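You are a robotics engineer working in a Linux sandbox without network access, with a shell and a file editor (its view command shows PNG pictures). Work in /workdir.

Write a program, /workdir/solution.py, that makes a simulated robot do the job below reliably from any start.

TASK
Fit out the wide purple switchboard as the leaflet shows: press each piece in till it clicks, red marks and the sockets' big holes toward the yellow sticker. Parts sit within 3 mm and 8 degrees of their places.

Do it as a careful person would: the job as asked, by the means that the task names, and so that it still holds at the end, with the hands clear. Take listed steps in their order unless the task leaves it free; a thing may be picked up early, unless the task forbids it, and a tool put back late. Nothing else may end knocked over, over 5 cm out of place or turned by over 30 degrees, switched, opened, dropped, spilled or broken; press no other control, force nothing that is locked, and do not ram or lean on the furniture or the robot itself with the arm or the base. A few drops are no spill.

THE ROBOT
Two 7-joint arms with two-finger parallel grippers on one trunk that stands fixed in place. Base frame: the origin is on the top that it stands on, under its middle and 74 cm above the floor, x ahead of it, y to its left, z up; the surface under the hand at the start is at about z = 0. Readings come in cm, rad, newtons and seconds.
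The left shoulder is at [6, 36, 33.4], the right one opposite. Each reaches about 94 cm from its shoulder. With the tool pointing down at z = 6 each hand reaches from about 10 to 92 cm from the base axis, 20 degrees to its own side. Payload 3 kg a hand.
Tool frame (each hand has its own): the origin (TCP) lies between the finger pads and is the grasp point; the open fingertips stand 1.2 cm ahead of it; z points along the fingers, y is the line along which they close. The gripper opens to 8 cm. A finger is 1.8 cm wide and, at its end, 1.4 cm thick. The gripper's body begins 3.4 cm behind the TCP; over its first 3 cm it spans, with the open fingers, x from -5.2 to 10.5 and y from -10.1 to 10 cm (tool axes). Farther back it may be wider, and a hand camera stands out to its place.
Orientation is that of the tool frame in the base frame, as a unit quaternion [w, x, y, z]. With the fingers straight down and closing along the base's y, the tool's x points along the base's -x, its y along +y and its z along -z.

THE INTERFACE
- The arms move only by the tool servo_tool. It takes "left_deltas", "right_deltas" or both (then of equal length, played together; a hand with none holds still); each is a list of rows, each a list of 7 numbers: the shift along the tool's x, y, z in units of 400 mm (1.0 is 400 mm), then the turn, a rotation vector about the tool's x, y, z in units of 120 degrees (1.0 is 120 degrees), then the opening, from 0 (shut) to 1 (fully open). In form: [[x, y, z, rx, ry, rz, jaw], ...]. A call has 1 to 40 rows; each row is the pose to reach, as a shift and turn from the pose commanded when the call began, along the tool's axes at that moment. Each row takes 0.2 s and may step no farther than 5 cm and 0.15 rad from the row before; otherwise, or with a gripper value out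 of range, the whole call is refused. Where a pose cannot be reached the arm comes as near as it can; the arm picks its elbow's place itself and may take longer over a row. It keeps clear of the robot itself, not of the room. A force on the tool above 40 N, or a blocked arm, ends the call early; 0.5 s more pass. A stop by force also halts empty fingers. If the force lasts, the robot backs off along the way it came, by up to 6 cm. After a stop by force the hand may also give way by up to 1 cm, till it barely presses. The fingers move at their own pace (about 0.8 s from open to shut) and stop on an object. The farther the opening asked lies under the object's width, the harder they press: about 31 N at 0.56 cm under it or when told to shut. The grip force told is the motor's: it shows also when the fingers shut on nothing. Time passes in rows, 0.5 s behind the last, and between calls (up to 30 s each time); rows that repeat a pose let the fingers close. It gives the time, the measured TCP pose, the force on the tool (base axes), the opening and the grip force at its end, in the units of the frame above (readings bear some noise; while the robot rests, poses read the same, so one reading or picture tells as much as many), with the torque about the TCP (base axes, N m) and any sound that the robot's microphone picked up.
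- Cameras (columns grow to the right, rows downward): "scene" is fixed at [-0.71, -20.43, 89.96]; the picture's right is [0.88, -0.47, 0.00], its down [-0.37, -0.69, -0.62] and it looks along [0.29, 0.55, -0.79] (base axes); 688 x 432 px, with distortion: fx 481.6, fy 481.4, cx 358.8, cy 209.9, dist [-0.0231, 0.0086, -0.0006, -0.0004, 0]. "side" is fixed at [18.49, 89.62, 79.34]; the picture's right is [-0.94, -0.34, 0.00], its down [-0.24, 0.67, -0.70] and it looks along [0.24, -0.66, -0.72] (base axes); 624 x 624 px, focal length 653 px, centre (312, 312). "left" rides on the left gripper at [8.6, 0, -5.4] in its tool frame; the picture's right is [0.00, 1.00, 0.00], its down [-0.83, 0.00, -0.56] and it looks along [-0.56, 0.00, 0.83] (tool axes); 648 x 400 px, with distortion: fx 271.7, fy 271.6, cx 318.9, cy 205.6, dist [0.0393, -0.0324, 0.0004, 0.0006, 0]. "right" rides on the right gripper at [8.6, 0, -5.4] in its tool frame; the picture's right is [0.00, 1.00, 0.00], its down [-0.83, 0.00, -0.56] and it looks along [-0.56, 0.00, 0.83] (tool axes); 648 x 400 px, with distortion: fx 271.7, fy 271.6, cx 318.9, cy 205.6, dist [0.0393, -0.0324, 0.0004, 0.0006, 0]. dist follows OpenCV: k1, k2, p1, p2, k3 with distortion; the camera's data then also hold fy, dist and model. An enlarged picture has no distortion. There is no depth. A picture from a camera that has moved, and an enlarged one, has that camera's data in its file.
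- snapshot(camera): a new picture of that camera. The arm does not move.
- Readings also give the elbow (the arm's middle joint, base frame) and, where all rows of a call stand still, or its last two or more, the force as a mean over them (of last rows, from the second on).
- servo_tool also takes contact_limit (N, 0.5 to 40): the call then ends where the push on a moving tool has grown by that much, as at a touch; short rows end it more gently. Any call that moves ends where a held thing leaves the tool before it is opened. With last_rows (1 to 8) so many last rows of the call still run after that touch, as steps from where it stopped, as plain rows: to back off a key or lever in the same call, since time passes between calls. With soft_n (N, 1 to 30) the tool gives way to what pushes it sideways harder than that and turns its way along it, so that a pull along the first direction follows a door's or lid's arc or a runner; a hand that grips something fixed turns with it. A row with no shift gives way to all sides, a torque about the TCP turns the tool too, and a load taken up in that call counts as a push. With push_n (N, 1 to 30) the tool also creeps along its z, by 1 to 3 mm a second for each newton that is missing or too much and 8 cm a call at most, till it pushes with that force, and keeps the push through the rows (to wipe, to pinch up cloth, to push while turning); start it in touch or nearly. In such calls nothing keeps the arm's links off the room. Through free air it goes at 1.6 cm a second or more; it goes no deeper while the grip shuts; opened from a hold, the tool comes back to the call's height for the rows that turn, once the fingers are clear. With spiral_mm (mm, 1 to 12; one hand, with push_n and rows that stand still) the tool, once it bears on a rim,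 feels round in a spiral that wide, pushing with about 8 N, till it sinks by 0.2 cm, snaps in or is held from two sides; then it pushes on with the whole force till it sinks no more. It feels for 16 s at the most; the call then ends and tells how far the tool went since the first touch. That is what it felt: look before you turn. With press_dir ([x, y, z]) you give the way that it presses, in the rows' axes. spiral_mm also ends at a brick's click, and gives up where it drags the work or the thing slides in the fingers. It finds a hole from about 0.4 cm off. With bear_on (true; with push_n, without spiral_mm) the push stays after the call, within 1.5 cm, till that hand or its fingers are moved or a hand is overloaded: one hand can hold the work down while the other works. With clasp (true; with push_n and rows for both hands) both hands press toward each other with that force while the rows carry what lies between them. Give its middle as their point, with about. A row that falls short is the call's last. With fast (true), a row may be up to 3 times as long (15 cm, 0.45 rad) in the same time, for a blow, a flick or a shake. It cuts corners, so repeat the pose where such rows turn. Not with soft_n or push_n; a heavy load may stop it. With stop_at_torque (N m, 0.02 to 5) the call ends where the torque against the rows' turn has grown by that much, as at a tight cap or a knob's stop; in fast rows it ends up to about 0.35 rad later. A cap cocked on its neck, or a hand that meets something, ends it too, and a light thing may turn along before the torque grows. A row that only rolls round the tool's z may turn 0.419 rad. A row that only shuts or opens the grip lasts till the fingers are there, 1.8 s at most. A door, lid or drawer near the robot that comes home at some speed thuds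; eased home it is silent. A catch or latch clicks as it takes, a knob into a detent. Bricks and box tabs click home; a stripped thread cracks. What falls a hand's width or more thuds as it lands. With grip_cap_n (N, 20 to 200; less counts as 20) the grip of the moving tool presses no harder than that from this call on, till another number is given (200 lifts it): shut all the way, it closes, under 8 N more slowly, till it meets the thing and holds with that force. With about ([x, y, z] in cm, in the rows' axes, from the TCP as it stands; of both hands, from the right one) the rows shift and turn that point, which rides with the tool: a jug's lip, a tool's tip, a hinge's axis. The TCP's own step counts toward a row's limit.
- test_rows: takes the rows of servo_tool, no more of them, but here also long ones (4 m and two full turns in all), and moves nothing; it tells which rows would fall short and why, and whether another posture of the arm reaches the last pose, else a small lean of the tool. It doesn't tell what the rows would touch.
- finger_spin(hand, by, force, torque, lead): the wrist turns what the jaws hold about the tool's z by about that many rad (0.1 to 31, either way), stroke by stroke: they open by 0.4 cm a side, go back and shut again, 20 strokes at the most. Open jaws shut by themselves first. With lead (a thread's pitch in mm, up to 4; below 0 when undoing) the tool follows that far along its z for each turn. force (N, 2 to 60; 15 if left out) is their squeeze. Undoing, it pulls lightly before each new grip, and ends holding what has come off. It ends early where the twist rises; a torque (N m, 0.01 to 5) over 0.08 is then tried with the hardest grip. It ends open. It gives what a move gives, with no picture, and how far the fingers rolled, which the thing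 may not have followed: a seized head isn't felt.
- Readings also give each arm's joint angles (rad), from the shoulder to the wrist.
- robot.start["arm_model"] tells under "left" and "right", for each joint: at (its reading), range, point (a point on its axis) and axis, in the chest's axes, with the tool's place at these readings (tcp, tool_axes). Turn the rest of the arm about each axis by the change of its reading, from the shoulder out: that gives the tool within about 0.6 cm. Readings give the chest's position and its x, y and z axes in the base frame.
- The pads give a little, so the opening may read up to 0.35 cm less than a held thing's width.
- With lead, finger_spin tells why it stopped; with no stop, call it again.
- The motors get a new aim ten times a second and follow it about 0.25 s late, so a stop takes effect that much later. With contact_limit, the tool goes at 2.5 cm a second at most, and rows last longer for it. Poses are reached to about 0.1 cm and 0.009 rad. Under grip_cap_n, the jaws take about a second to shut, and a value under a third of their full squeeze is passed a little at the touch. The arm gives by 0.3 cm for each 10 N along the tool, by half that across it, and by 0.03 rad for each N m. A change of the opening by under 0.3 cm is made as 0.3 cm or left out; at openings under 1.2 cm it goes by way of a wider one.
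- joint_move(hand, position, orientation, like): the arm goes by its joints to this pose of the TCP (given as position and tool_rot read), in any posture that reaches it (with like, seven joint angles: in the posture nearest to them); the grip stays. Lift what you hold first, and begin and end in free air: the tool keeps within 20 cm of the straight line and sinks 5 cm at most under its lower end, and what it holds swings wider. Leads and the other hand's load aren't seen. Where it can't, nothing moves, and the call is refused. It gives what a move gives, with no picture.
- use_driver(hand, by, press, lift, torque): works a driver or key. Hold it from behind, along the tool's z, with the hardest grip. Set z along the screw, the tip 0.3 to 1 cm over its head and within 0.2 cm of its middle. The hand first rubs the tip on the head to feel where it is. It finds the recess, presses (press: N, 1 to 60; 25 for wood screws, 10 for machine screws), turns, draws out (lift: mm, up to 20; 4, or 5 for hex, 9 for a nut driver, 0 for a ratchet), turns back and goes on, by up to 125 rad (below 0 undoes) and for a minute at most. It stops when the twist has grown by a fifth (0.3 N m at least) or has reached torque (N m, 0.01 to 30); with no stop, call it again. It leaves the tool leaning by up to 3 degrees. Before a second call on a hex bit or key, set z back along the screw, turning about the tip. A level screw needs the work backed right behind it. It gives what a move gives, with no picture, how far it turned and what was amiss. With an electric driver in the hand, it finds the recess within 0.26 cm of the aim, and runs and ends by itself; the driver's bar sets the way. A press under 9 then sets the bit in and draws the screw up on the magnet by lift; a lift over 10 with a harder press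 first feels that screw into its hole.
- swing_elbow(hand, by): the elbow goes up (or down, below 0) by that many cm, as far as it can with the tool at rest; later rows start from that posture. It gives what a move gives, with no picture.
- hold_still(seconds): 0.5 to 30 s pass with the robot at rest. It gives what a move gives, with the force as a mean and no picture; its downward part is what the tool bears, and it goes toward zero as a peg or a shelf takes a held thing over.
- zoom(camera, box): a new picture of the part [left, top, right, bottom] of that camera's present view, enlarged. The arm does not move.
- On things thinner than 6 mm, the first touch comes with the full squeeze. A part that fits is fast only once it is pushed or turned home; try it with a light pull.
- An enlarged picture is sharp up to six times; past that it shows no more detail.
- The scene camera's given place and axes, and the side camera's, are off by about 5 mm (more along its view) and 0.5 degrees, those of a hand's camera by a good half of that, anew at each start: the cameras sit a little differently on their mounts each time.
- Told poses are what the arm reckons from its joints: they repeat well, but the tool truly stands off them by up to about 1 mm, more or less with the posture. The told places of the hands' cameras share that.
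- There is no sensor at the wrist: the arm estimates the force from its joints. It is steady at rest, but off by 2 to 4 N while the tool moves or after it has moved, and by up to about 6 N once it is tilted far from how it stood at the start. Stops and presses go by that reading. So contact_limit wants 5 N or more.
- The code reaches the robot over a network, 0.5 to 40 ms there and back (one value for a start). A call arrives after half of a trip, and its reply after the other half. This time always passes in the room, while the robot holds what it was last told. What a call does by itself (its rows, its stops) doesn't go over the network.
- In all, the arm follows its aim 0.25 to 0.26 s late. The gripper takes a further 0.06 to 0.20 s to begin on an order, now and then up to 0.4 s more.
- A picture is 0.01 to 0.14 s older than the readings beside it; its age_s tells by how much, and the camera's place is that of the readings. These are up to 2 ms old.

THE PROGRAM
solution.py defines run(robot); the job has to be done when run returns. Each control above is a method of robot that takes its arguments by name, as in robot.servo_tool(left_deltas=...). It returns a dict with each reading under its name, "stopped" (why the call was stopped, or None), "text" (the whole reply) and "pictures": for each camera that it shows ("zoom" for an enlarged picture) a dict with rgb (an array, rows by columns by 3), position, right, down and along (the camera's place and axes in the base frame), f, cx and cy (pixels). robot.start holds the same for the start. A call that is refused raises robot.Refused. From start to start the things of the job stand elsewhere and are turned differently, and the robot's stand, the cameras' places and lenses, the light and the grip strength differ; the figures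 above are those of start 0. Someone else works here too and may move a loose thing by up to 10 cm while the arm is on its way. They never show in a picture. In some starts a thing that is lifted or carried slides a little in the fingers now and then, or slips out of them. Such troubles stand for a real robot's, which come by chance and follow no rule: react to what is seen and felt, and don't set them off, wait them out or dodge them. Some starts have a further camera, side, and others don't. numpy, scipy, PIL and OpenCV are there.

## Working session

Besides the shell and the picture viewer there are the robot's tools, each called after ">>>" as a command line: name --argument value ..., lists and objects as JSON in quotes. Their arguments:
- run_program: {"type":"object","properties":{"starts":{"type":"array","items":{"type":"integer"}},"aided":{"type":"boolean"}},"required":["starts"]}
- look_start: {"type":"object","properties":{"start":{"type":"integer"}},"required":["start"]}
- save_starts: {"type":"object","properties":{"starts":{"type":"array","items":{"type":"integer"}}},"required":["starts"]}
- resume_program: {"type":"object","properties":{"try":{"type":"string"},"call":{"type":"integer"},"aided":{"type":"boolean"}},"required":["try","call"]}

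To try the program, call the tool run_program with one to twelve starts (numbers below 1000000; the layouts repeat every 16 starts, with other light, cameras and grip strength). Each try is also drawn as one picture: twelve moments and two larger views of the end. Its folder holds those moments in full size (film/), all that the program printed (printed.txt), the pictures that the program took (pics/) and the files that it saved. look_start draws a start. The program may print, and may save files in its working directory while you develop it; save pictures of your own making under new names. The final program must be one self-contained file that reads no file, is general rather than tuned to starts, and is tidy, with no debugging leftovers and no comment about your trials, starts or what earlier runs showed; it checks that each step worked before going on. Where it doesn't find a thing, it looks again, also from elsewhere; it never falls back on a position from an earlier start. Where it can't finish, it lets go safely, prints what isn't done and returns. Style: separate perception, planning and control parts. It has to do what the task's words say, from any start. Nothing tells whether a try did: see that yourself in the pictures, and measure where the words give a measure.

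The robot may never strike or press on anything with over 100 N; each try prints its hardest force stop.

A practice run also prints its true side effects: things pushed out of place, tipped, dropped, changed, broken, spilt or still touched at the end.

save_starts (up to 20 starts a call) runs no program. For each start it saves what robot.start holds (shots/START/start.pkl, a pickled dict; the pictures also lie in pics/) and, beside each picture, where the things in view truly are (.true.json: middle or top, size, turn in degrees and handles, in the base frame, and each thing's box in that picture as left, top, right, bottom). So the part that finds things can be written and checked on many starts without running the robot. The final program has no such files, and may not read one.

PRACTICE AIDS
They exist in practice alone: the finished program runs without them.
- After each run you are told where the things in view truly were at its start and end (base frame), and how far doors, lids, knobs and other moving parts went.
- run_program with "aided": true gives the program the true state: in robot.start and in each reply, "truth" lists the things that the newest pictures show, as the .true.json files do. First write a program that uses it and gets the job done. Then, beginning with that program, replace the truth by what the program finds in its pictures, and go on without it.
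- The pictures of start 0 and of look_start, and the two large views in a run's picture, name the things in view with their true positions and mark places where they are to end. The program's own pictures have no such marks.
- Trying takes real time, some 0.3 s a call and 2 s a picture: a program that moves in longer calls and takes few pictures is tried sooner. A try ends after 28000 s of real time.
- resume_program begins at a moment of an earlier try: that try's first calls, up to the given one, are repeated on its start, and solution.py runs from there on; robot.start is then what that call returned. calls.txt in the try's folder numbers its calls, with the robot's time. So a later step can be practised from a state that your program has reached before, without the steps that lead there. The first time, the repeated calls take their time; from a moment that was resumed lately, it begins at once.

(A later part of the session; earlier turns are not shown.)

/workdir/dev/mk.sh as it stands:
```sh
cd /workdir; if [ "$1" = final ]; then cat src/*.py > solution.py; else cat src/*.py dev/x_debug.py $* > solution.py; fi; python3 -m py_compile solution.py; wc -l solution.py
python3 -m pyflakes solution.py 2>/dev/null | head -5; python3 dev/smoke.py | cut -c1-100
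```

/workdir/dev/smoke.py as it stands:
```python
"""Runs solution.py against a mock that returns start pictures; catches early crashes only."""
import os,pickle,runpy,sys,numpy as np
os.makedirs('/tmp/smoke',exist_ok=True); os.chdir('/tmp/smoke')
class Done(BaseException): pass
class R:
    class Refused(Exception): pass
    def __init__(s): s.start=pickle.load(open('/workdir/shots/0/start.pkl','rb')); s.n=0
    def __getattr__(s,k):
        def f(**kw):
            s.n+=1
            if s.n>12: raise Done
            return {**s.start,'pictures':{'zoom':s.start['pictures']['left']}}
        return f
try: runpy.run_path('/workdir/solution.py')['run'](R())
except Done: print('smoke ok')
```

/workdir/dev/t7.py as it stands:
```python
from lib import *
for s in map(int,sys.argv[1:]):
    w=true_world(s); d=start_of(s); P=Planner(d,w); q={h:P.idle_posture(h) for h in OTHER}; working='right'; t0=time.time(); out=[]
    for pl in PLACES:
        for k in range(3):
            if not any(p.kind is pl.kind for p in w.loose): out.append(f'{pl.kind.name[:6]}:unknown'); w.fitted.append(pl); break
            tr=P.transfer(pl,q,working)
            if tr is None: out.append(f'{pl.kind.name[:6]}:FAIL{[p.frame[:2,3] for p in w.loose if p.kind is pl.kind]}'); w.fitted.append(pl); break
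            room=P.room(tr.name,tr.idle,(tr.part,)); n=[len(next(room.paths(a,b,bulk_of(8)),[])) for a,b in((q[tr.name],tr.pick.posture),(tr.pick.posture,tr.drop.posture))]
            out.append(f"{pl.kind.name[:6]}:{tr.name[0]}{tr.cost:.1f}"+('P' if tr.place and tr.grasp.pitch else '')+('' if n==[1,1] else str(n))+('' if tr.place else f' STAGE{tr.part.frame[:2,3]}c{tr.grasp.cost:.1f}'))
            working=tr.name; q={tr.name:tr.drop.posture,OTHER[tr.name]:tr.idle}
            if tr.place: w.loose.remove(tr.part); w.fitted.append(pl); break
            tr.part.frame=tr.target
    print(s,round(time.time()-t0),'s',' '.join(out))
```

```bash
cd /workdir; cat src/a_geometry.py src/b_shapes.py src/c_world.py
```

```text
"""Fits out the wide purple switchboard in the order of its leaflet.

The file has five parts: geometry, the shapes of the things, perception, planning and control.
Lengths are in cm, angles in rad, and poses are 4 x 4 matrices in the base frame unless named otherwise.
"""
import contextlib
import functools
import itertools
from dataclasses import dataclass, field, replace

import cv2
import numpy as np
from scipy.ndimage import gaussian_filter1d
from scipy.spatial.distance import cdist
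from scipy.spatial.transform import Rotation

# ======================================================================================================
# Geometry
# ======================================================================================================

X, Y, Z = np.eye(3)
DEG = np.pi / 180


def rot(axis, angle):
    """Rotation matrices about coordinate axis 0, 1 or 2; angle may be an array."""
    angle = np.asarray(angle, float)
    i, j = (axis + 1) % 3, (axis + 2) % 3
    matrix = np.zeros(angle.shape + (3, 3))
    matrix[..., axis, axis] = 1
    matrix[..., i, i] = matrix[..., j, j] = np.cos(angle)
    matrix[..., j, i] = np.sin(angle)
    matrix[..., i, j] = -np.sin(angle)
    return matrix


def pose(point=(0, 0, 0), turn=np.eye(3)):
    matrix = np.eye(4)
    matrix[:3, :3], matrix[:3, 3] = turn, point
    return matrix


def level(point, yaw):
    return pose(point, rot(2, yaw))


def raised(frame, height):
    return pose(Z * height) @ frame


def inverse(frame):
    return pose(-frame[:3, :3].T @ frame[:3, 3], frame[:3, :3].T)


def carry(frame, points):
    return np.asarray(points) @ frame[:3, :3].T + frame[:3, 3]


def unit(vectors):
    return vectors / np.maximum(np.linalg.norm(vectors, axis=-1, keepdims=True), 1e-12)


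def rotvec(turn):
    return Rotation.from_matrix(turn).as_rotvec()


def turned(vector):
    return Rotation.from_rotvec(vector).as_matrix()


def yaw_of(frame):
    return np.arctan2(frame[1, 0] - frame[0, 1], frame[0, 0] + frame[1, 1])


def tilt_of(frame):
    return np.arccos(np.clip(frame[2, 2], -1, 1))


def apart(a, b):
    """Distance and angle between two poses."""
    return np.linalg.norm(a[:3, 3] - b[:3, 3]), np.linalg.norm(rotvec(a[:3, :3].T @ b[:3, :3]))


def between(a, b, share):
    """The pose that far along the straight way from a to b."""
    return pose(a[:3, 3] + share * (b[:3, 3] - a[:3, 3]), a[:3, :3] @ turned(share * rotvec(a[:3, :3].T @ b[:3, :3])))


def lowest(frame, boxes):
    """The least height of the boxes, given as centres and half sizes, that ride on the frame."""
    return (carry(frame, boxes[:, 0])[:, 2] - boxes[:, 1] @ abs(frame[2, :3])).min()


def first(candidates):
    """The first of the candidates that is not None, or None."""
    return next(filter(None, candidates), None)


def span(reach, step):
    """Evenly spaced values from -reach to reach, with zero among them."""
    count = int(round(reach / step))
    return np.arange(-count, count + 1) * step


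def grid(*axes):
    return np.stack(np.meshgrid(*axes, indexing="ij"), -1).reshape(-1, len(axes)).astype(float)


def downward(yaw, pitch=0.0):
    """Tool orientation with the fingers down; a positive pitch lifts the hand's camera."""
    return rot(2, yaw) @ rot(1, pitch) @ np.diag([-1.0, 1.0, -1.0])


# ======================================================================================================
# The shapes of the things
# ======================================================================================================

# A tint weighs red, green and blue so that a surface scores higher than what usually lies around it.
PALE = np.array([-0.2, 1.0, -0.1])
DARK = np.array([-0.3, -0.4, -0.3])
RED = np.array([1.0, -1.0, 0.0])
BLUE = np.array([-1.0, 0.0, 1.0])
PURPLE = np.array([0.3, -1.0, 0.8])
YELLOW = np.array([0.5, 0.5, -1.0])


class Shape:
    """A rigid thing as boxes, which hide and block, and as samples along the edges that a picture shows."""

    def __init__(self):
        self.boxes = np.zeros((0, 2, 3))
        self.edges = np.zeros((0, 19))

    def edge(self, point, along, faces, tint, radius=0.0, printed=False, weight=1.0):
        """One sample: faces are the normals of the two faces that meet there, radius is their rounding."""
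        row = np.r_[point, along, faces[0], faces[1], tint, radius, printed, weight, len(self.boxes)]
        self.edges = np.vstack([self.edges, row])

    def line(self, start, end, faces, tint, step=0.25, **kind):
        start, end = np.asarray(start, float), np.asarray(end, float)
        count = max(2, int(np.linalg.norm(end - start) / step))
        for share in (np.arange(count) + 0.5) / count:
            self.edge(start + share * (end - start), unit(end - start), faces, tint, **kind)
        return self

    def solid(self, centre, size):
        self.boxes = np.concatenate([self.boxes, [[centre, np.divide(size, 2)]]])
        return self

    def add(self, other, shift):
        edges = other.edges.copy()
        edges[:, :3] += shift
        edges[:, -1] += len(self.boxes)
        self.edges = np.vstack([self.edges, edges])
        self.boxes = np.concatenate([self.boxes, other.boxes + [shift, (0, 0, 0)]])
        return self

    def only(self, keep):
        """The same thing with some of its edges."""
        shape = Shape()
        shape.boxes, shape.edges = self.boxes, self.edges[keep]
        return shape

    def box(self, size, bottom, top, tint, radius=0.1, **kind):
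        centre = Z * (bottom + top) / 2
        core = np.array([size[0], size[1], top - bottom]) / 2 - radius
        for axis, s, t in itertools.product(range(3), (-1, 1), (-1, 1)):
            along, one, other = np.roll(np.eye(3), -axis, axis=0)
            middle = centre + core * (s * one + t * other)
            if core[axis] > 0.25:
                reach = (core[axis] - 0.05) * along
                self.line(middle - reach, middle + reach, (s * one, t * other), tint, radius=radius, **kind)
        return self.solid(centre, (size[0], size[1], top - bottom))

    def cylinder(self, radius, bottom, top, tint, rounding):
        rims = [(top - rounding, Z, rounding)] + [(0, -Z, 0)] * (bottom == 0)
        for (height, face, bevel), angle in itertools.product(rims, np.arange(0, 2 * np.pi, 0.18 / radius)):
            out, along = rot(2, angle).T[:2]
            self.edge((radius - bevel) * out + height * Z, along, (out, face), tint, bevel)
        for s, t in itertools.product((-1, 1), (-1, 1)):
            self.line(Z * (bottom + 0.1), Z * (top - 0.25), (s * X, t * Y), tint, step=0.15, radius=radius)
        return self.solid(Z * (bottom + top) / 2, (1.7 * radius, 1.7 * radius, top - bottom))

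    def rectangle(self, centre, size, tint, hole=False, **kind):
        """A mark of this tint on a top face, or a hole in a face of this tint."""
        half = np.array([size[0], size[1], 0]) / 2
        for out in (X, Y, -X, -Y):
            along = np.cross(Z, out)
            middle, reach = centre + half * out, 0.85 * half * along
            self.line(middle - reach, middle + reach, (-out if hole else out, Z), tint, printed=not hole, **kind)
        return self

    def bore(self, centre, radius):
        for angle in np.arange(8) * np.pi / 4:
            out, along = rot(2, angle).T[:2]
            self.edge(centre + radius * out, along, (out, Z), DARK, printed=True, weight=0.5)
        return self


PLATE = 0.35
NARROW, SQUARE = (2.7, 5.8), (5.6, 5.4)


def plated(size, top, body_tint=PALE):
    body = (2.2, 3.6) if size == NARROW else (3.8, 3.8)
    return Shape().box(body, 0, top - PLATE, body_tint).box(size, top - PLATE, top, PALE)


def socket_shape():
    shape = plated(SQUARE, 1.6).bore(np.array([0, 1.14, 1.6]), 0.28)
    for side, (x, y, radius) in itertools.product((-1, 1), ((0.86, -0.33, 0.22), (0.9, -1.18, 0.2), (2.37, 0, 0.18))):
        shape.bore(np.array([side * x, y, 1.6]), radius)
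    return shape


def regulator_shape():
    shape = plated(SQUARE, 2.75, DARK).rectangle(np.array([0, 2.09, 2.76]), (0.84, 0.84), RED, step=0.15)
    return shape.cylinder(0.3, 2.75, 3.95, YELLOW, 0.1)


def holder_shape():
    return plated(NARROW, 1.7).rectangle(Z * 1.7, (1.27, 2.67), PALE, hole=True)


def switch_shape():
    shape = plated(NARROW, 1.7).bore(np.array([0, 2.4, 1.7]), 0.195).bore(np.array([0, -2.4, 1.7]), 0.195)
    notched = (shape.edges[:, 2] < 0.2) & (abs(shape.edges[:, 4]) > 0.5) & (abs(abs(shape.edges[:, 1]) - 0.85) < 0.5)
    shape.edges = shape.edges[~notched]
    shape.rectangle(np.array([0, 1.04, 2.1]), (1.22, 0.46), RED, step=0.15)
    return shape.solid(Z * 1.9, (1.55, 2.7, 0.4))


def neon_shape():
    return plated(NARROW, 1.7).box((1.9, 3.8), 1.7, 2.2, RED, 0.2)


def knob_shape():
    shape = Shape().cylinder(1.3, 0, 1.8, DARK, 0.15)
    return shape.rectangle(np.array([0, 0.66, 1.81]), (0.4, 1.16), RED, step=0.1)


def fuse_shape():
    return Shape().box((1.2, 2.6), 0, 1.3, YELLOW, 0.05, weight=0.5).box((1.8, 3.6), 1.3, 2.7, BLUE, 0.2)


@dataclass(eq=False)
class Kind:
    """A kind of part. Its frame has the origin under its middle and y toward its mark."""
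    name: str
    shape: Shape
    size: tuple        # of the face that the fingers hold
    top: float         # height of that face
    sink: float        # how far the part goes into its place
    marked: bool       # whether it has a right way round
    straddle: float    # opening of the fingers that press it home
    crown: float       # height of what they press on
    grip: float        # height of the point that is held
    spots: dict        # points on its top, by their colour, that tell its kind and which way it lies

    def body(self):
        """Its shape without the marks, which are less exact than the outline."""
        return self.shape.only((self.shape.edges[:, 16] == 0) | (self is KNOB))

    def contour(self):
        """Every other sample of its outline, for searching. The glossy knob may show lighter than the ground."""
        shape = self.silhouette if self is KNOB else self.shape
        return shape.only(np.flatnonzero(shape.edges[:, 16] == 0)[::2])

    def silhouette(self):
        """The body as it shows against any background."""
        shape = self.body.only(np.arange(len(self.body.edges)))
        shape.edges[:, 12:15] *= shape.edges[:, 16:17]
        return shape

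    def corners(self):
        """Points round the upper and lower faces of its boxes."""
        rim = grid((-1, 0, 1), (-1, 0, 1), (-1, 1))
        return np.concatenate([centre + rim * half for centre, half in self.shape.boxes])

    @property
    def foot(self):
        """Size and height of where the fingers hold it from behind."""
        centre, half = self.shape.boxes[0]
        return (self.size if self is KNOB else tuple(2 * half[:2])), min(2 * centre[2] - 1.1, 1.0)

    def turns(self):
        """The turns under which its outline stays the same but its marks do not."""
        count = (12 if self is KNOB else 4 if self.size == SQUARE else 2) if self.marked else 1
        return [level((0, 0, 0), 2 * np.pi * i / count) for i in range(count)]

    def bounds(self, frame, margin=0.0):
        x, y = np.divide(self.size, 2) + margin
        return carry(frame, grid((-x, x), (-y, y), (0, self.crown)))


SOCKET = Kind("socket", socket_shape(), SQUARE, 1.6, 1.25, True, 1.6, 1.6, 1.35, {
    "dark": grid([0], [1.14], [1.6]).tolist() + grid((-0.88, 0.88), (-0.33, -1.18), [1.6]).tolist(),
    "pale": grid((-1.7, 1.7), (-1.9, 1.9), [1.6]).tolist() + grid([0], (-1.14, 0, 2.09), [1.6]).tolist()})
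REGULATOR = Kind("regulator", regulator_shape(), SQUARE, 2.75, 2.4, True, 2.0, 2.75, 2.15, {
    "red": [(0, 2.09, 2.76)], "pale": grid((-2.2, 2.2), (-2.1, 2.1), [2.75])})
PLATE_ENDS = grid((-0.75, 0.75), (-2.45, 2.45), [1.7]).tolist()
HOLDER = Kind("fuse holder", holder_shape(), NARROW, 1.7, 1.35, False, 2.6, 1.7, 1.52, {
    "dark": grid([0], (-0.5, 0, 0.5), [1.7]), "pale": PLATE_ENDS})
SWITCH = Kind("switch", switch_shape(), NARROW, 1.7, 1.35, True, 3.4, 1.7, 1.52, {
    "red": grid((-0.3, 0.3), [1.04], [2.1]), "pale": PLATE_ENDS + grid([0], (-0.9, 0), [2.1]).tolist()})
BLANK = Kind("blank", plated(NARROW, 1.7), NARROW, 1.7, 1.35, False, 1.6, 1.7, 1.52, {
    "pale": PLATE_ENDS + grid([0], span(2.4, 0.1), [1.7]).tolist() + grid(span(1, 0.1), [0], [1.7]).tolist()})
NEON = Kind("neon indicator", neon_shape(), NARROW, 1.7, 1.35, False, 0, 2.2, 1.52, {
    "red": grid(span(0.9, 0.1), [0], [2.15]), "pale": grid((-0.75, 0.75), (-2.6, 2.6), [1.7])})
KNOB = Kind("knob", knob_shape(), (2.6, 2.6), 1.8, 1.18, True, 0, 1.8, 1.25, {
    "red": grid([0], (0.45, 0.9), [1.81]), "grey": grid((-0.7, 0.7), (-0.4, 0.5), [1.8]).tolist() + [(0, -0.7, 1.8)]})
FUSE = Kind("fuse", fuse_shape(), (1.8, 3.6), 2.7, 1.3, False, 0, 2.7, 2.0, {
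    "blue": grid((-0.4, 0.4), (-1.2, 0, 1.2), [2.7])})
KINDS = (SOCKET, REGULATOR, HOLDER, SWITCH, BLANK, NEON, KNOB, FUSE)

# The board's frame has its origin in the middle of its top and y toward the sticker.
BOARD_SIZE = (28.0, 16.0, 5.0)
STICKER = np.array([0, 7.07, 0.0])


@dataclass(eq=False)
class Place:
    """Where a part belongs: the middle of its underside, in the board's frame."""
    kind: Kind
    point: tuple
    on: Kind = None    # the part that takes it, if not the board itself

    def targets(self):
        return [level(self.point, yaw) for yaw in ((0,) if self.kind.marked else (0, np.pi))]


LEAFLET_STEPS = [
    [Place(SOCKET, (-5.1, 3, -1.25)), Place(SOCKET, (1.8, 3, -1.25))],
    [Place(REGULATOR, (9.1, 3, -2.4)), Place(HOLDER, (-10.8, 3, -1.35))],
    [Place(SWITCH, (3.6 * i, -4, -1.35)) for i in range(-2, 3)],
    [Place(BLANK, (10.8, -4, -1.35)), Place(NEON, (-10.8, -4, -1.35))],
    [Place(KNOB, (9.1, 3, 0.37), REGULATOR), Place(FUSE, (-10.8, 3, -0.95), HOLDER)],
]
PLACES = [place for step in LEAFLET_STEPS for place in step]


def board_shape():
    shape = Shape().rectangle(STICKER, (6.02, 1.12), YELLOW, step=0.4)
    for place in PLACES:
        if place.on is None:
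            size = (2.27, 3.67) if place.kind.size == NARROW else (3.87, 3.87)
            shape.rectangle(np.array([place.point[0], place.point[1], 0]), size, -PURPLE, step=0.3)
    for out in (X, Y, -X, -Y):
        half, along = np.divide(BOARD_SIZE, 2), np.cross(Z, out)
        shape.line(half * out - (half - 1) * along, half * out + (half - 1) * along, (out, Z), PURPLE, step=0.6)
    return shape.solid(-Z * BOARD_SIZE[2] / 2, BOARD_SIZE)


BOARD = board_shape()


@functools.cache
def assembly(places):
    """The board with these places filled."""
    shape = Shape().add(BOARD, (0, 0, 0))
    for place in places:
        part = place.kind.shape
        shape.add(part.only(abs(part.edges[:, 2] - place.kind.top) < 0.11), place.point)
    return shape


# The leaflet leans back; its frame has the origin in the middle of its foot line and y up the sheet.
LEAFLET_SIZE, LEAFLET_SLOPE = (42.0, 32.8), 54 * DEG
LEAFLET = Shape().rectangle(Y * LEAFLET_SIZE[1] / 2, LEAFLET_SIZE, PALE, step=0.8)
LEAFLET.solid((0, LEAFLET_SIZE[1] / 2, -10), (*LEAFLET_SIZE, 20))

# The hand, in the tool's frame.
TIP, FULL_OPENING, CAMERA_SLANT = 1.3, 8.0, 34.23 * DEG
CAMERA = pose((8.62, 0, -5.42), rot(1, -CAMERA_SLANT) @ rot(2, np.pi / 2))


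def pad_shape(opening):
    """Those edges of the fingers' black pads that the hand's camera sees."""
    shape, half, back, front = Shape(), 0.837, -0.508, 1.055
    for side in (-1, 1):
        seam, heel, near, far = side * (opening / 2 + np.array([0.973, 0.827, 0.25, 0.65]))
        shape.line((half, seam, -0.4), (half, seam, 0.7), (side * Y, X), DARK, step=0.06, printed=True)
        shape.line((-0.7, heel, back), (0.7, heel, back), (side * Y, -Z), DARK, step=0.1, printed=True)
        shape.line((half, near, front), (half, far, front), (Z, X), DARK, step=0.04, printed=True)
        shape.line((-half, near, back), (-half, far, back), (-X, -Z), DARK, step=0.04, printed=True)
    return shape


def finger_boxes(opening):
    """Each finger as three boxes that grow thicker toward the hand."""
    rows = [(0.35, 1.8, 0.2, 1.5, 1.9), (-1.05, 2.0, 0.8, 1.95, 0.9), (-2.45, 2.1, 0.9, 2.5, 1.9)]
    return np.array([[(0, side * (opening + inner + outer) / 2, z), (width / 2, (outer - inner) / 2, length / 2)]
                     for side in (-1, 1) for z, width, inner, outer, length in rows])


HAND_BOXES = (Shape().solid((0, 0, -5), (4.2, 20.4, 3.2)).solid((0, 0, -8.6), (6.4, 20.8, 4.4))
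              .solid((8.8, 0, -6.9), (3.6, 3.4, 4.4)).solid((5, 0, -9.5), (8, 3.6, 3))
              .solid((-3.9, 0, -5.9), (2.7, 3.4, 4.2)).boxes)


def hand_boxes(opening):
    return np.concatenate([HAND_BOXES, finger_boxes(opening)])


# The arm stretched upward from its shoulder: the three spans between its joints, and balls that cover its links
# (link, x, y, z, radius). Link 0 is the foot. Round the foot and the wrist the robot keeps more room than they take.
UPPER_ARM, FOREARM, WRIST = np.array([[8.25, 0, 31.6], [-8.25, 0, 38.4], [-8.8, 0, 20.7]])
ARM_BALLS = np.array([
    (0, 0, 0, -30, 7.8), (0, 0, 0, -23.4, 8.9), (0, -8, 0, -29, 8.5),
    (1, 0, -8, 0, 5.8), (1, 0, -3, 0, 5.8), (1, 0, -2, -7, 5.8), (1, 0, 0, -12, 5.8), (1, 0, 0, -17, 5.8),
    (2, 0, 3, 0, 5.8), (2, 0, 8, 0, 5.8), (2, 0, 2, 7, 5.8), (2, 0, 0, 12, 5.8), (2, 0, 0, 17, 5.8),
    (3, 0, 0, 21.6, 5.8), (3, 2, 1, 26, 5.5), (3, 8.2, 6, 31.6, 6.3), (3, 8.2, 2, 31.6, 6.3),
    (4, 8.2, -2, 31.6, 6.3), (4, 8.2, -6, 31.6, 6.3), (4, 0, 0, 41.1, 5.8), (4, 2, -1, 37, 5.5),
    (5, 0, 0, 47, 5.8), (5, 0, 4.5, 52, 5), (5, 0, 8, 57, 3.7), (5, 0, 9, 62, 3.7), (5, 0, 5, 70, 5.6), (5, 0, 8, 70, 5.2),
    (6, 0, 0, 70, 8), (6, -8.8, 0, 66, 5.2), (6, -8.8, 0, 71, 5), (7, -8.8, 0, 77, 4.8)])
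FOOT = Shape().solid((-3, 0, -21), (20, 14, 25)).boxes

# What stands fixed round the work: the top, the camera's mast, and the sides of the cell.
FIXTURES = (Shape().solid((0, 0, -10), (400, 400, 20)).solid((0, 0, 2), (9, 9, 4)).solid((0, 0, 6), (5, 5, 6))
            .solid((-2.5, 0, 9.7), (19, 5.5, 2)).solid((-4.5, 0, 25), (11, 5, 30)).solid((-12, 0, 70), (16, 5, 60))
            .solid((-15, -10, 92), (36, 28, 10)).solid((0, -110, 50), (400, 100, 200))
            .solid((0, 145, 50), (400, 100, 200)).solid((-80, 0, 50), (100, 400, 200)).boxes)


@dataclass(eq=False)
class Part:
    kind: Kind
    frame: np.ndarray
    score: float = 1.0      # how well its outline and colours were seen
    outline: float = 1.0    # how well its outline alone was

    @property
    def stray(self):
        """Whether it lies any other way than upright on the top."""
        return tilt_of(self.frame) > 3 * DEG or abs(self.frame[2, 3]) > 0.3

    @property
    def middle(self):
        return carry(self.frame, Z * self.kind.crown / 2)

    def covers(self, point, margin):
        return (abs(carry(inverse(self.frame), point)[:2]) < np.divide(self.kind.size, 2) + margin).all()


def stands_in(kind, seat, frame):
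    """Whether a part at the frame is in the place with this seat, upright and the right way round."""
    error = inverse(seat) @ frame
    return (np.linalg.norm(error[:2, 3]) < 0.45 and error[2, 3] < kind.sink - 0.1
            and abs(yaw_of(error)) < 7 * DEG and tilt_of(error) < 16 * DEG)


@dataclass
class World:
    """What the program knows of the room."""
    board: np.ndarray = None
    leaflets: list = field(default_factory=list)
    loose: list = field(default_factory=list)
    fitted: list = field(default_factory=list)
    last_seen: list = field(default_factory=list)
    clutter: np.ndarray = field(default_factory=lambda: np.zeros((0, 3)))

    def open_places(self):
        return [place for place in PLACES if place not in self.fitted]

    def missing_kinds(self):
        """The kinds of which fewer parts are known than are still wanted."""
        wanted, known = [place.kind for place in self.open_places()], [part.kind for part in self.loose]
        return [kind for kind in KINDS if wanted.count(kind) > known.count(kind)]

    def lose(self, part, point):
        """Forgets where the part is, but for a point near which to look for it."""
        self.loose = [other for other in self.loose if other is not part]
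        self.last_seen.append(point)

    def large_things(self):
        things = [(leaflet, LEAFLET.boxes) for leaflet in self.leaflets]
        return things + ([(self.board, assembly(tuple(self.fitted)).boxes)] if self.board is not None else [])

    def small_things(self, without=()):
        return [(part.frame, part.kind.shape.boxes) for part in self.loose if part not in without]
```

```bash
cd /workdir; bash dev/mk.sh final; cat dev/plan16.sh; (export OMP_NUM_THREADS=1; timeout 560 bash dev/plan16.sh > /tmp/plan16.txt 2>&1 &) ; cat dev/x_debug.py
```

```text
2269 solution.py
Stopping: the left hand fell short.
Not fitted: socket, socket, regulator, fuse holder, switch, switch, switch, switch, switch, blank, n
python3 t7.py 0 1 2 3 4 5 6 7 > /tmp/a & python3 t7.py 8 9 10 11 12 13 14 15 >/tmp/b; wait; cat /tmp/a /tmp/b | sed 's/\[[12], [12]\]//g; s/socket:/so:/g; s/switch:/sw:/g; s/regula:/re:/; s/fuse h:/fh:/g; s/neon i:/ne:/g; s/blank:/bl:/g; s/STAGE/S/g'


# ---------------- development logging ----------------
import time as _time, pickle as _pickle, traceback as _tb
np.set_printoptions(precision=2, suppress=True, linewidth=200)
_LOG = open('debug.txt', 'w'); _T0 = _time.time(); _N = [0, 0.0]; _VIEWS = {}
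def _log(*a):
    print(f'[{_N[0]:4d} t{_N[1]:6.1f} r{_time.time()-_T0:5.0f}]', *a, file=_LOG, flush=True)
def _d(F): return f'{F[:3,3]} y{yaw_of(F)/DEG:.1f} t{tilt_of(F)/DEG:.1f}'
_Q = {}; _JUMPS = []
def _jump(kw, rep):
    _JUMPS.append(dict(kw, call=_N[0], before=dict(_Q), after=rep and rep[kw['hand'] + '_joint angles'])); _pickle.dump(_JUMPS, open('jumps.pkl', 'wb'))
class _Robot:
    def __init__(s, r): s.r = r; s.start = r.start; s.Refused = r.Refused
    def __getattr__(s, k):
        f = getattr(s.r, k)
        def g(**kw):
            _N[0] += 1
            try: rep = f(**kw)
            except s.r.Refused as e:
                _log('   REFUSED', k, e, np.array(kw.get('position', [])), np.array(kw.get('like', [])))
                if k == 'joint_move': _jump(kw, None)
                raise
            if k == 'joint_move': _jump(kw, rep)
            if k != 'zoom': _Q.update({n: rep[n + '_joint angles'] for n in OTHER})
            if k != 'zoom':
                _N[1] = rep.get('time', _N[1])
                n = kw.get('hand') or ('left' if 'left_deltas' in kw else 'right')
                rows = kw.get(n + '_deltas', [])
                _log('     ', k[:5], n[0], len(rows), {a: b for a, b in kw.items() if a in ('contact_limit', 'push_n', 'spiral_mm')} or '', np.array(rep[n + '_position']), 'F', np.array(rep[n + '_wrist_force']), 'o', rep[n + '_opening'], rep['stopped'] or '', rep.get('heard') or '', 'q', np.array(rep[n + '_joint angles']))
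            return rep
        return g
def _wrap(owner, name, show):
    f = getattr(owner, name) if not isinstance(owner, dict) else owner[name]
    def g(*a, **k):
        t = _time.process_time()
        r = f(*a, **k)
        m = show(r, *a, **k)
        if m: _log(name, m, f'({_time.process_time()-t:.1f}s)')
        return r
    if isinstance(owner, dict): owner[name] = g
    else: setattr(owner, name, g)
def _keep(v, h, *a, **k):
    name = f'z{_N[0]:04d}'
    cv2.imwrite(name + '.jpg', v.rgb[..., ::-1].astype(np.uint8), [cv2.IMWRITE_JPEG_QUALITY, 97])
    _VIEWS[name] = dict(told=v.told, focal=v.focal, middle=v.middle, mount=h.mount, tool=h.tool, opening=h.opening, hand=h.name)
    _pickle.dump(_VIEWS, open('views.pkl', 'wb'))
def _fit(r, *a, **k): return r and f'{_d(r.frame)} sup {r.support:.2f} n {r.seen:.0f}'
def _gr(g): return f'PINCH {g.span:.1f}' if isinstance(g, Pinch) else f'w {g.width:.1f} p{g.pitch/DEG:.0f} r{g.roll/DEG:.0f} o{g.offset:.1f} sh{g.shallow}'
_G = globals()
_wrap(Hand, 'zoom', _keep)
_wrap(Hand, 'calibrate', lambda r, h: f'{h.name} {h.calibrated} {h.mount[:3,3]}')
_wrap(_G, 'part_in_hand', _fit); _wrap(_G, 'part_in_place', _fit); _wrap(_G, 'board_near', _fit); _wrap(_G, 'board_tracked', _fit)
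_wrap(Job, 'survey', lambda r, j: _d(j.world.board) + ''.join(f'\n      {p.kind.name} {_d(p.frame)} {p.score:.2f}' for p in j.world.loose) + f'\n      leaflets {[l[:2,3] for l in j.world.leaflets]}')
_wrap(Job, 'review', lambda r, j, h, p: f'{p.kind.name} {_d(p.frame)}')
_wrap(Job, 'sight_held', lambda r, j, h, kind, hold, a: f'hold {r[0][:3,3]} moved {(r[0]-hold)[:3,3]} turn {rotvec(r[0][:3,:3]@hold[:3,:3].T)/DEG}')
_wrap(Job, 'height_in_place', lambda r, j, h, t: f'{t.part.kind.name} {r:.3f}')
_wrap(Planner, 'next_transfer', lambda r, p, places, *a: '=========== ' + (f'{r.part.kind.name} {(r.place or places[0]).point} {r.name} from {_d(r.part.frame)} cost {r.cost:.1f} grasp {r.grasp.cost:.1f} {_gr(r.grasp)} ' + (('direct' if r.pick else 'PRESS') if r.place else 'STAGE ' + _d(r.target)) if r else 'NONE'))
_wrap(_G, 'part_astray', lambda r, kind, point, views, s: f'{kind.name} near {point} views {len(views)}: {_d(r.frame)} score {r.score:.2f} sup {r.outline:.2f}')
_wrap(_G, 'find_leads', lambda r, *a: ' '.join(f'{l.score:.2f}{l.middle.round(0)}' for l in sorted(r, key=lambda l: -l.score)[:4]))
_wrap(_G, 'has_gone', lambda r, p, s: r and f'{p.kind.name} {_d(p.frame)}')
_wrap(Job, 'search', lambda r, j: f'missing {[k.name for k in j.world.missing_kinds()]}')
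_si = Setback.__init__
def _init(s, *a): _log('!!!!!! SETBACK', *a); _si(s, *a)
Setback.__init__ = _init
_run = run
def run(robot):
    try: _run(_Robot(robot))
    except Exception:
        _log(_tb.format_exc()); print('CRASH', _tb.format_exc()[-120:])
    _log('END')

ATTEMPTS = 7
_print = print
def print(*a, **k):
    if not str(a[0]).startswith('Setback'): _print(*a, **k)
_search = Job.search
def _capped(self):
    if _time.time() - _T0 > 2700: raise self.robot.Refused('test time is up')
    _search(self)
Job.search = _capped
```

```bash
cd /workdir; cat src/d_edges.py; sed -n 1,200p src/e_find.py
```

```text
# ======================================================================================================
# Perception: fitting a shape's edges to pictures
# ======================================================================================================

class View:
    """A picture and the camera that took it; mount corrects the told camera pose in its own frame."""

    def __init__(self, picture, mount=np.eye(4)):
        self.rgb = picture["rgb"].astype(np.float32)
        self.size = np.array(self.rgb.shape[1::-1])
        left, _, right = np.linalg.svd(np.array([picture["right"], picture["down"], picture["along"]]).T)
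        self.told = pose(picture["position"], left @ right)
        self.focal = np.array([picture["f"], picture.get("fy", picture["f"])], float)
        self.middle = np.array([picture["cx"], picture["cy"]]) - 0.5
        self.lens = picture.get("dist")
        self.remount(mount)

    def remount(self, mount):
        self.frame = self.told @ mount
        self.eye = self.frame[:3, 3]

    def depth(self, points):
        return (points - self.eye) @ self.frame[:3, 2]

    def project(self, points):
        local = (points - self.eye) @ self.frame[:3, :3]
        flat = local[..., :2] / np.maximum(local[..., 2:], 1e-3)
        if self.lens is not None:
            k1, k2, p1, p2, k3 = self.lens
            x, y = flat[..., 0], flat[..., 1]
            r = np.minimum(x * x + y * y, 2.5)
            bend = np.stack([2 * p1 * x * y + p2 * (r + 2 * x * x), p1 * (r + 2 * y * y) + 2 * p2 * x * y], -1)
            flat = flat * (1 + r * (k1 + r * (k2 + r * k3)))[..., None] + bend
        return flat * self.focal + self.middle

    def shows(self, points, border=3):
        pixels = self.project(points)
        return ((pixels >= border) & (pixels <= self.size - 1 - border)).all(-1) & (self.depth(points) > 1)

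    def at(self, pixels, image=None):
        """Interpolated values at pixels of shape (rows, columns, 2)."""
        image = self.rgb if image is None else image
        return cv2.remap(image, pixels.astype(np.float32), None, cv2.INTER_LINEAR, borderMode=cv2.BORDER_REPLICATE)

    def colour(self, points):
        return self.at(self.project(np.atleast_2d(points))[None])[0]

    def slopes(self, blur):
        """Colour gradients along columns and rows, scaled to the relative step of a sharp edge."""
        smooth = cv2.GaussianBlur(self.rgb, (0, 0), blur)
        scale = 2.5 * np.hypot(blur, 0.8) / (smooth.mean(2, keepdims=True) + 20)
        return [cv2.Sobel(smooth, cv2.CV_32F, *order, scale=1 / 8) * scale for order in ((1, 0), (0, 1))]


def hidden(points, eye, frame, boxes, grow):
    """Which of the points lie behind which of the boxes that ride on frame, as seen from eye."""
    back = inverse(frame)
    start, rays = carry(back, eye), carry(back, points) - carry(back, eye)
    rays = np.where(abs(rays) < 1e-9, 1e-9, rays)[:, None]
    ends = [(boxes[:, 0] + side * (boxes[:, 1] + grow) - start) / rays for side in (-1, 1)]
    enter, leave = np.minimum(*ends).max(-1), np.maximum(*ends).min(-1)
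    return (enter < leave) & (enter < 1) & (leave > 0)


class Outline:
    """The samples of a shape's edges that one view can see, in the shape's frame."""

    def __init__(self, shape, frame, view, screens=()):
        eye = carry(inverse(frame), view.eye)
        point, along, one, other, tint = (shape.edges[:, 3 * i:3 * i + 3] for i in range(5))
        radius, printed, weight, owner = shape.edges[:, 15:].T
        out = unit(np.cross(along, point - eye))
        out *= np.where((out * np.where(printed[:, None], one, one + other)).sum(1) < 0, -1, 1)[:, None]
        point = point + radius[:, None] * out
        rim = ((out * one).sum(1) >= 0) & ((out * other).sum(1) >= 0)
        keep = np.where(printed, ((eye - point) * other).sum(1) > 0, rim)
        if len(shape.boxes):
            behind = hidden(point, eye, np.eye(4), shape.boxes, -0.06)
            keep &= ~(behind & (owner[:, None] != np.arange(len(shape.boxes)))).any(1)
        for screen_frame, boxes in screens:
            keep &= ~hidden(carry(frame, point), view.eye, screen_frame, boxes, 0.08).any(1)
        self.view, self.all = view, weight[keep].sum()
        keep &= view.shows(carry(frame, point))
        self.points, self.tint, self.weight = point[keep], tint[keep], weight[keep]
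        world = carry(frame, self.points)
        self.pixels = view.project(world)
        self.tangent = unit(view.project(carry(frame, self.points + 0.01 * along[keep])) - self.pixels)
        outward = view.project(carry(frame, self.points + 0.01 * out[keep])) - self.pixels
        self.normal = self.tangent[:, ::-1] * (1, -1)
        self.normal *= np.sign((self.normal * outward).sum(1))[:, None]
        self.scale = view.focal[0] / view.depth(world)

    def strength(self, step):
        """0 to 1 for colour steps (samples on the last axis but one) taken outward across the edge."""
        size = np.linalg.norm(step, axis=-1)
        return size / (size + 0.15) * np.where((step * self.tint).sum(-1) <= 0, 1, 0.35)

    def measure(self, reach):
        """Offsets in pixels to the likeliest edge within reach (cm) of each sample, and their strengths."""
        width = np.maximum(reach * self.scale, 1.5)
        steps = span(np.ceil(width.max()) + 3, 0.5)
        lines = self.pixels + steps[:, None, None] * self.normal
        profile = np.mean([self.view.at(lines + side * self.tangent) for side in range(-2, 3)], axis=0)
        slope = gaussian_filter1d(profile, 1.6, axis=0, order=1) * 2
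        size = np.linalg.norm(slope, axis=-1)
        strength = self.strength(slope * 3 / (profile.mean(-1, keepdims=True) + 20))
        peaks = (size >= np.roll(size, 1, 0)) & (size > np.roll(size, -1, 0)) & (abs(steps[:, None]) <= width)
        best = (peaks * strength ** 2 * np.exp(-0.5 * (steps[:, None] / width) ** 2)).argmax(0)
        index = np.arange(len(best))
        before, here, after = size[best - 1, index], size[best, index], size[(best + 1) % len(steps), index]
        offset = steps[best] + 0.25 * (before - after) / np.minimum(before - 2 * here + after, -1e-6)
        found = peaks[best, index]
        return offset * found, strength[best, index] * found


@dataclass
class Fit:
    frame: np.ndarray
    support: float      # share of the visible edges that the pictures confirm
    seen: float         # number of samples that they confirm
    spread: np.ndarray  # covariance of shift and turn


def displaced(frame, change, axes):
    """The frame shifted by change[:3] and turned about its origin by change[3:], both along axes."""
    return pose(frame[:3, 3] + axes @ change[:3], turned(axes @ change[3:]) @ frame[:3, :3])


def refine(shape, frame, views, doubt, reaches, screens=(), axes=np.eye(3), prior=None, slack=0.025):
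    """Draws the shape onto the edges near it. doubt is how far shift and turn may leave the prior,
    and slack how far an edge may lie off and still count."""
    prior = frame if prior is None else prior
    stiffness = np.diag(1 / np.square(doubt))
    fit = Fit(frame, 0.0, 0.0, np.linalg.inv(stiffness))
    for reach in reaches:
        outlines = [outline for outline in (Outline(shape, frame, view, screens) for view in views)
                    if len(outline.points)]
        if not outlines:
            return fit
        rows, offsets, strengths, weights, scales = [], [], [], [], []
        for outline in outlines:
            nudged = [outline.view.project(carry(displaced(frame, 1e-4 * e, axes), outline.points)) for e in np.eye(6)]
            rows.append(((np.array(nudged) - outline.pixels) * outline.normal).sum(-1).T / 1e-4)
            offset, strength = outline.measure(reach)
            offsets.append(offset), strengths.append(strength)
            weights.append(outline.weight), scales.append(outline.scale)
        rows, offset, strength, weight, scale = map(np.concatenate, (rows, offsets, strengths, weights, scales))
        noise = np.hypot(0.9, slack * scale) / 3
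        drift = np.r_[axes.T @ (frame[:3, 3] - prior[:3, 3]), axes.T @ rotvec(frame[:3, :3] @ prior[:3, :3].T)]
        change = np.zeros(6)
        for share in (1, 0.5, 0.3, 0.2, 0.2):
            miss = offset - rows @ change
            trust = weight * strength ** 2 / (1 + (miss / np.maximum(share * reach * scale, noise)) ** 2) ** 2
            normal = rows.T * (0.25 * trust / noise ** 2)
            spread = np.linalg.inv(normal @ rows + stiffness)
            change = spread @ (normal @ offset - stiffness @ drift)
        frame = displaced(frame, change, axes)
        agrees = weight * np.clip(2 * strength - 0.3, 0, 1) * (abs(offset - rows @ change) < 3 * noise)
        fit = Fit(frame, agrees.sum() / weight.sum(), agrees.sum(), spread)
    return fit


def sweep(shape, frames, shifts, views, step, screens=(), keep=4):
    """The best few of the poses made by moving each of the frames by each of the shifts, step apart."""
    slopes = [view.slopes(np.clip(0.5 * step * view.focal[0] / max(view.depth(frames[0][:3, 3]), 5), 1, 8))
              for view in views]
    ranked = []
    for frame in frames:
        total, count = np.zeros(len(shifts)), 1e-6
        for view, (by_column, by_row) in zip(views, slopes):
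            outline = Outline(shape, frame, view, screens)
            if len(outline.points):
                pixels = view.project(carry(frame, outline.points) + shifts[:, None])
                du, dv = view.at(pixels, by_column), view.at(pixels, by_row)
                across = du * outline.normal[:, :1] + dv * outline.normal[:, 1:]
                aligned = (across ** 2).sum(-1) / ((du ** 2 + dv ** 2).sum(-1) + 1e-9)
                inside = ((pixels >= 0) & (pixels < view.size)).all(-1)
                total += (outline.strength(across) * aligned ** 2 * inside) @ outline.weight
                count += outline.weight.sum()
        ranked += [(total[i] / max(count, 15), shifts[i], frame) for i in np.argsort(-total)[:12]]
    best = []
    for _, shift, frame in sorted(ranked, key=lambda entry: -entry[0]):
        frame = pose(shift) @ frame
        if all(distance > 2.1 * step or angle > 12 * DEG for distance, angle in (apart(frame, other) for other in best)):
            best.append(frame)
        if len(best) == keep:
            break
    return best



# ======================================================================================================
# Perception: finding the things
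# ======================================================================================================

def camera_mount(view, opening):
    """The mount that puts the fingers' pads where the view shows them, or None."""
    tool, pads, axes = view.told @ inverse(CAMERA), pad_shape(opening), view.told[:3, :3]
    frames = [pose(depth * axes[:, 2]) @ tool for depth in span(1.8, 0.2)]
    fits = [refine(pads, frame, [view], [1] * 3 + [0.004] * 3, (0.25, 0.15, 0.08, 0.04, 0.04), prior=tool)
            for frame in sweep(pads, frames, grid(span(1.2, 0.1), span(1.2, 0.1), [0]) @ axes.T, [view], 0.1)]
    fit = max(fits, key=lambda fit: fit.seen)
    return inverse(view.told) @ tool @ inverse(fit.frame) @ view.frame if fit.support > 0.75 else None


def ramp(value, zero, one):
    return np.clip((value - zero) / (one - zero), 0, 1)


def hue(rgb, tint):
    """How much of the tint the colours have, whatever their brightness."""
    return rgb @ (tint - tint.mean()).astype(np.float32) / (rgb.mean(-1) + 10)


def visible(points, view, screens):
    seen = view.shows(points)
    for frame, boxes in screens:
        seen &= ~hidden(points, view.eye, frame, boxes, 0.1).any(1)
    return seen


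def colours(points, views, screens):
    return np.concatenate([view.colour(points)[visible(points, view, screens)] for view in views])


def likeness(kind, frame, views, screens=()):
    """0 to 1: how well the worst of the kind's spots has its colour; of the red ones, which may glare, the best."""
    found = {name: colours(carry(frame, spots), views, screens) for name, spots in kind.spots.items()}
    if not all(map(len, found.values())):
        return 0.0
    white = np.percentile(found["pale"], 80, axis=0) + 1 if "pale" in found else np.full(3, 150.0)
    worst = ramp(abs(hue(white, BLUE)), 0.7, 0.45) * ramp(abs(hue(white, PURPLE)), 0.3, 0.2)
    for name, rgb in found.items():
        rgb = 150 * rgb / white
        red, blue, light = hue(rgb, RED), hue(rgb, BLUE), rgb.mean(1) / 150
        grey = ramp(abs(red), 0.45, 0.25)
        marked = ramp(red, 0.1, 0.45)
        scores = {"red": 0.8 * marked.max() + 0.2 * marked.mean(), "blue": ramp(blue, 0.2, 0.6), "dark": grey * ramp(light, 0.95, 0.6),
                  "grey": grey, "pale": np.minimum(ramp(light, 0.35, 0.75), ramp(abs(red), 0.3, 0.1))}
        worst = min(worst, scores[name].min())
    return float(worst)


def stands_out(kind, frame, views, screens):
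    """0 to 1: whether the face differs from what lies round it, on every side that shows but one."""
    if kind is KNOB:
        return 1.0
    steps, half = [], np.r_[kind.size, 0] / 2
    for out in (X, Y, -X, -Y):
        rim = Z * kind.top + half * out + span(0.6, 0.3)[:, None] * half * np.cross(Z, out)
        inside, outside = (colours(carry(frame, rim + offset * out), views, screens) for offset in (-0.22, 1.0))
        if len(inside) and len(outside):
            inside, outside = np.median(inside, axis=0), np.median(outside, axis=0)
            steps.append((inside - outside) @ (BLUE if kind is FUSE else PALE) / (inside.mean() + 10))
    scores = ramp(np.sort(steps), 0.03, 0.15)
    return float(scores[1] * (0.6 + 0.4 * scores[0])) if len(steps) > 2 else 0.0


SURE, LIKELY = 0.6, 0.3                     # scores of a part that is found, and of one worth a closer look
LYING = (1, 1, 0.001, 0.001, 0.001, 0.3)    # the doubt in the pose of a thing that stands on a known level


def lookalikes(kind):
    """The kinds with the same outline, this one first."""
    return [kind] + [other for other in KINDS if other is not kind and (other.size, other.top) == (kind.size, kind.top)]


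def recognise(kind, frame, views, screens=(), doubt=LYING):
    """The part whose outline is near the frame. Its colours tell whether it is of another kind or turned round."""
    reaches = (0.4, 0.25, 0.15, 0.1)
    frame = refine(kind.shape, frame, views, doubt, reaches, screens).frame
    options = [(other, frame @ turn) for other in lookalikes(kind) for turn in other.turns()]
    looks = [likeness(*option, views, screens) for option in options]
    kind, frame = options[np.argmax(looks) if max(looks) > looks[0] + 0.1 else 0]
    fit = refine(kind.shape, frame, views, doubt, reaches[1:], screens)
    looks = likeness(kind, fit.frame, views, screens) * stands_out(kind, fit.frame, views, screens)
    outline = fit.support * ramp(fit.seen, 8, 20)
    return Part(kind, fit.frame, outline * looks, outline)


def part_near(kind, frame, views, reach, swing, screens=(), doubt=LYING):
    """The part that lies within reach and swing of where one of this kind is expected."""
    step = max(reach / 10, 0.15)
    frames = [frame @ level((0, 0, 0), yaw) for yaw in span(swing, 10 * DEG)]
    starts = sweep(kind.shape, frames, grid(span(reach, step), span(reach, step), [0]), views, step, screens, keep=3)
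    return max((recognise(kind, start, views, screens, doubt) for start in starts), key=lambda part: part.score + part.outline)


def pointing(kind, fit, view):
    """The fit; that of a knob turned to the line through the middle of its red mark."""
    if kind is not KNOB:
        return fit
    across, along = span(0.56, 0.02), np.arange(0.25, 1.05, 0.02)
    points = carry(fit.frame, grid(across, along, [KNOB.top])).reshape(len(across), len(along), 3)
    red = view.at(view.project(points)) @ RED
    low, high = np.percentile(red, (10, 87))
    red = ramp((red - low) / (high - low + 1e-6), 0.25, 0.75) + 1e-9
    middles = across @ red / red.sum(0)
    slope, offset = np.polyfit(along, middles, 1)
    straight = np.std(middles - slope * along - offset) < 0.015 and abs(slope) < 0.4
    return replace(fit, frame=fit.frame @ pose(turn=rot(2, -np.arctan(slope)))) if straight else fit


def part_in_hand(kind, hold, view, opening):
    """The fit of the held part, which may have slid along the pads or turned between them."""
    tool = view.told @ inverse(CAMERA)
    axes, screens, expected = tool[:3, :3], [(tool, finger_boxes(opening))], tool @ hold
    doubt = (0.3, 0.015, 0.3, 0.012, 0.05, 0.3 if kind is KNOB else 0.012)
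    starts = sweep(kind.silhouette, [expected], grid(span(0.9, 0.1), [0], span(0.7, 0.1)) @ axes.T, [view], 0.1, screens)
    fits = [refine(kind.silhouette, start, [view], doubt, (0.15, 0.1, 0.06, 0.04, 0.04), screens, axes, expected)
            for start in [expected] + starts]
    return pointing(kind, max(fits, key=lambda fit: fit.seen * (1 - 0.15 * apart(fit.frame, expected)[0])), view)


def part_in_place(kind, seat, view, screens):
    """The fit of a part that stands in its place, however deep; if that is poor, of one that leans in it."""
    doubt = (0.04, 0.04, 1, 0.02, 0.02, 0.2 if kind is KNOB else 0.03)
    best = max((refine(kind.body, raised(seat, height), [view], doubt, (0.12, 0.08, 0.04, 0.04), screens)
                for height in np.arange(0, kind.sink, 0.12)), key=lambda fit: fit.support)
    if best.support > 0.65:
        return pointing(kind, best, view)
    starts = [raised(seat, kind.sink - depth) @ pose(turn=rot(axis, lean * DEG))
              for depth, axis, lean in itertools.product((0.3, 0.55, 0.8), (0, 1), (-10, 10))]
    leaning = max((refine(kind.body, start, [view], (0.1, 0.1, 0.5, 0.1, 0.1, 0.05), (0.25, 0.15, 0.08, 0.04), screens)
                   for start in starts), key=lambda fit: fit.support)
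    return pointing(kind, leaning if leaning.support > best.support + 0.15 else best, view)


def on_the_top(board):
    return level((*board[:2, 3], BOARD_SIZE[2]), yaw_of(board))


def board_near(frame, fitted, views, reach, swing, screens=()):
    """The fit of the board within reach and swing of the frame."""
    shape, step = assembly(tuple(fitted)), max(reach / 12, 0.2)
    frames = [frame @ level((0, 0, 0), yaw) for yaw in span(swing, 2 * DEG)]
    starts = sweep(shape, frames, grid(span(reach, step), span(reach, step), [0]), views, step, screens, keep=2)
    doubt, reaches = (2, 2, 0.3, 0.008, 0.008, 0.1), [r for r in (0.6, 0.4, 0.2, 0.1, 0.06, 0.04) if r <= 2 * step]
    return max((refine(shape, start, views, doubt, reaches, screens) for start in starts), key=lambda fit: fit.seen)


def board_tracked(frame, fitted, view, screens):
    """The fit of the board, which may have slid a little since the same camera saw it whole."""
    doubt = (0.3, 0.3, 0.04, 0.002, 0.002, 0.02)
    return refine(assembly(tuple(fitted)), frame, [view], doubt, (0.3, 0.2, 0.1, 0.06, 0.04), screens)


class Overhead:
    """The views from one point, laid flat onto a level plane."""
    CORNER, EXTENT = np.array([-8.0, -45.0]), np.array([80, 125])

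    def __init__(self, views, height, cell):
        self.eye, self.cell = views[0].eye, cell
        xs, ys = (low + np.arange(0, extent, cell) for low, extent in zip(self.CORNER, self.EXTENT))
        self.points = grid(xs, ys, [height]).reshape(len(xs), len(ys), 3)
        self.rgb = np.zeros(self.points.shape, np.float32)
        for view in views:
            smooth = cv2.GaussianBlur(view.rgb, (0, 0), 0.4 * cell * view.focal[0] / (self.eye[2] - height))
            inside = view.shows(self.points, 0)
            self.rgb[inside] = view.at(view.project(self.points), smooth)[inside]

    def under(self, point, top, level_height):
        """Where a thing stands on that level if its top, this high over it, shows at the point."""
        return self.eye + (point - self.eye) * (level_height + top - self.eye[2]) / (point[..., 2:] - self.eye[2]) - Z * top

    def peaks(self, score, least, spacing):
        reach = 2 * int(spacing / self.cell) + 1
        found = np.argwhere((score >= cv2.dilate(score, np.ones((reach, reach)))) & (score > least))
        return sorted(map(tuple, found), key=lambda index: -score[index])

    def blobs(self, tint, radius, least):
        """Points that have more of the tint than their surroundings."""
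        near, far = (cv2.GaussianBlur(hue(self.rgb, tint), (0, 0), r / self.cell) for r in (radius, 5 * radius))
        return [self.points[index] for index in self.peaks(near - far, least, 2)]

    def rectangles(self, signal, size, least):
        """Middles and yaws of the rectangles of this size in which the signal is higher than round them."""
        side = int(np.hypot(*signal.shape))
        middle = np.array(signal.shape[::-1]) / 2
        smooth = cv2.GaussianBlur(signal, (0, 0), 1)
        best, yaws = np.zeros_like(signal), np.zeros_like(signal)
        for yaw in range(0, 90, 5):
            warp = cv2.getRotationMatrix2D(middle, -yaw, 1)
            warp[:, 2] += side / 2 - middle
            image = cv2.warpAffine(smooth, warp, (side, side))
            slopes = [cv2.Sobel(image, cv2.CV_32F, *order, scale=1 / 8) for order in ((0, 1), (1, 0))]
            steep = cv2.magnitude(*slopes)
            rises = [slope * slope * slope / (steep * steep * (steep + 0.04) + 1e-9) for slope in slopes]
            for quarter in (0, 1):
```

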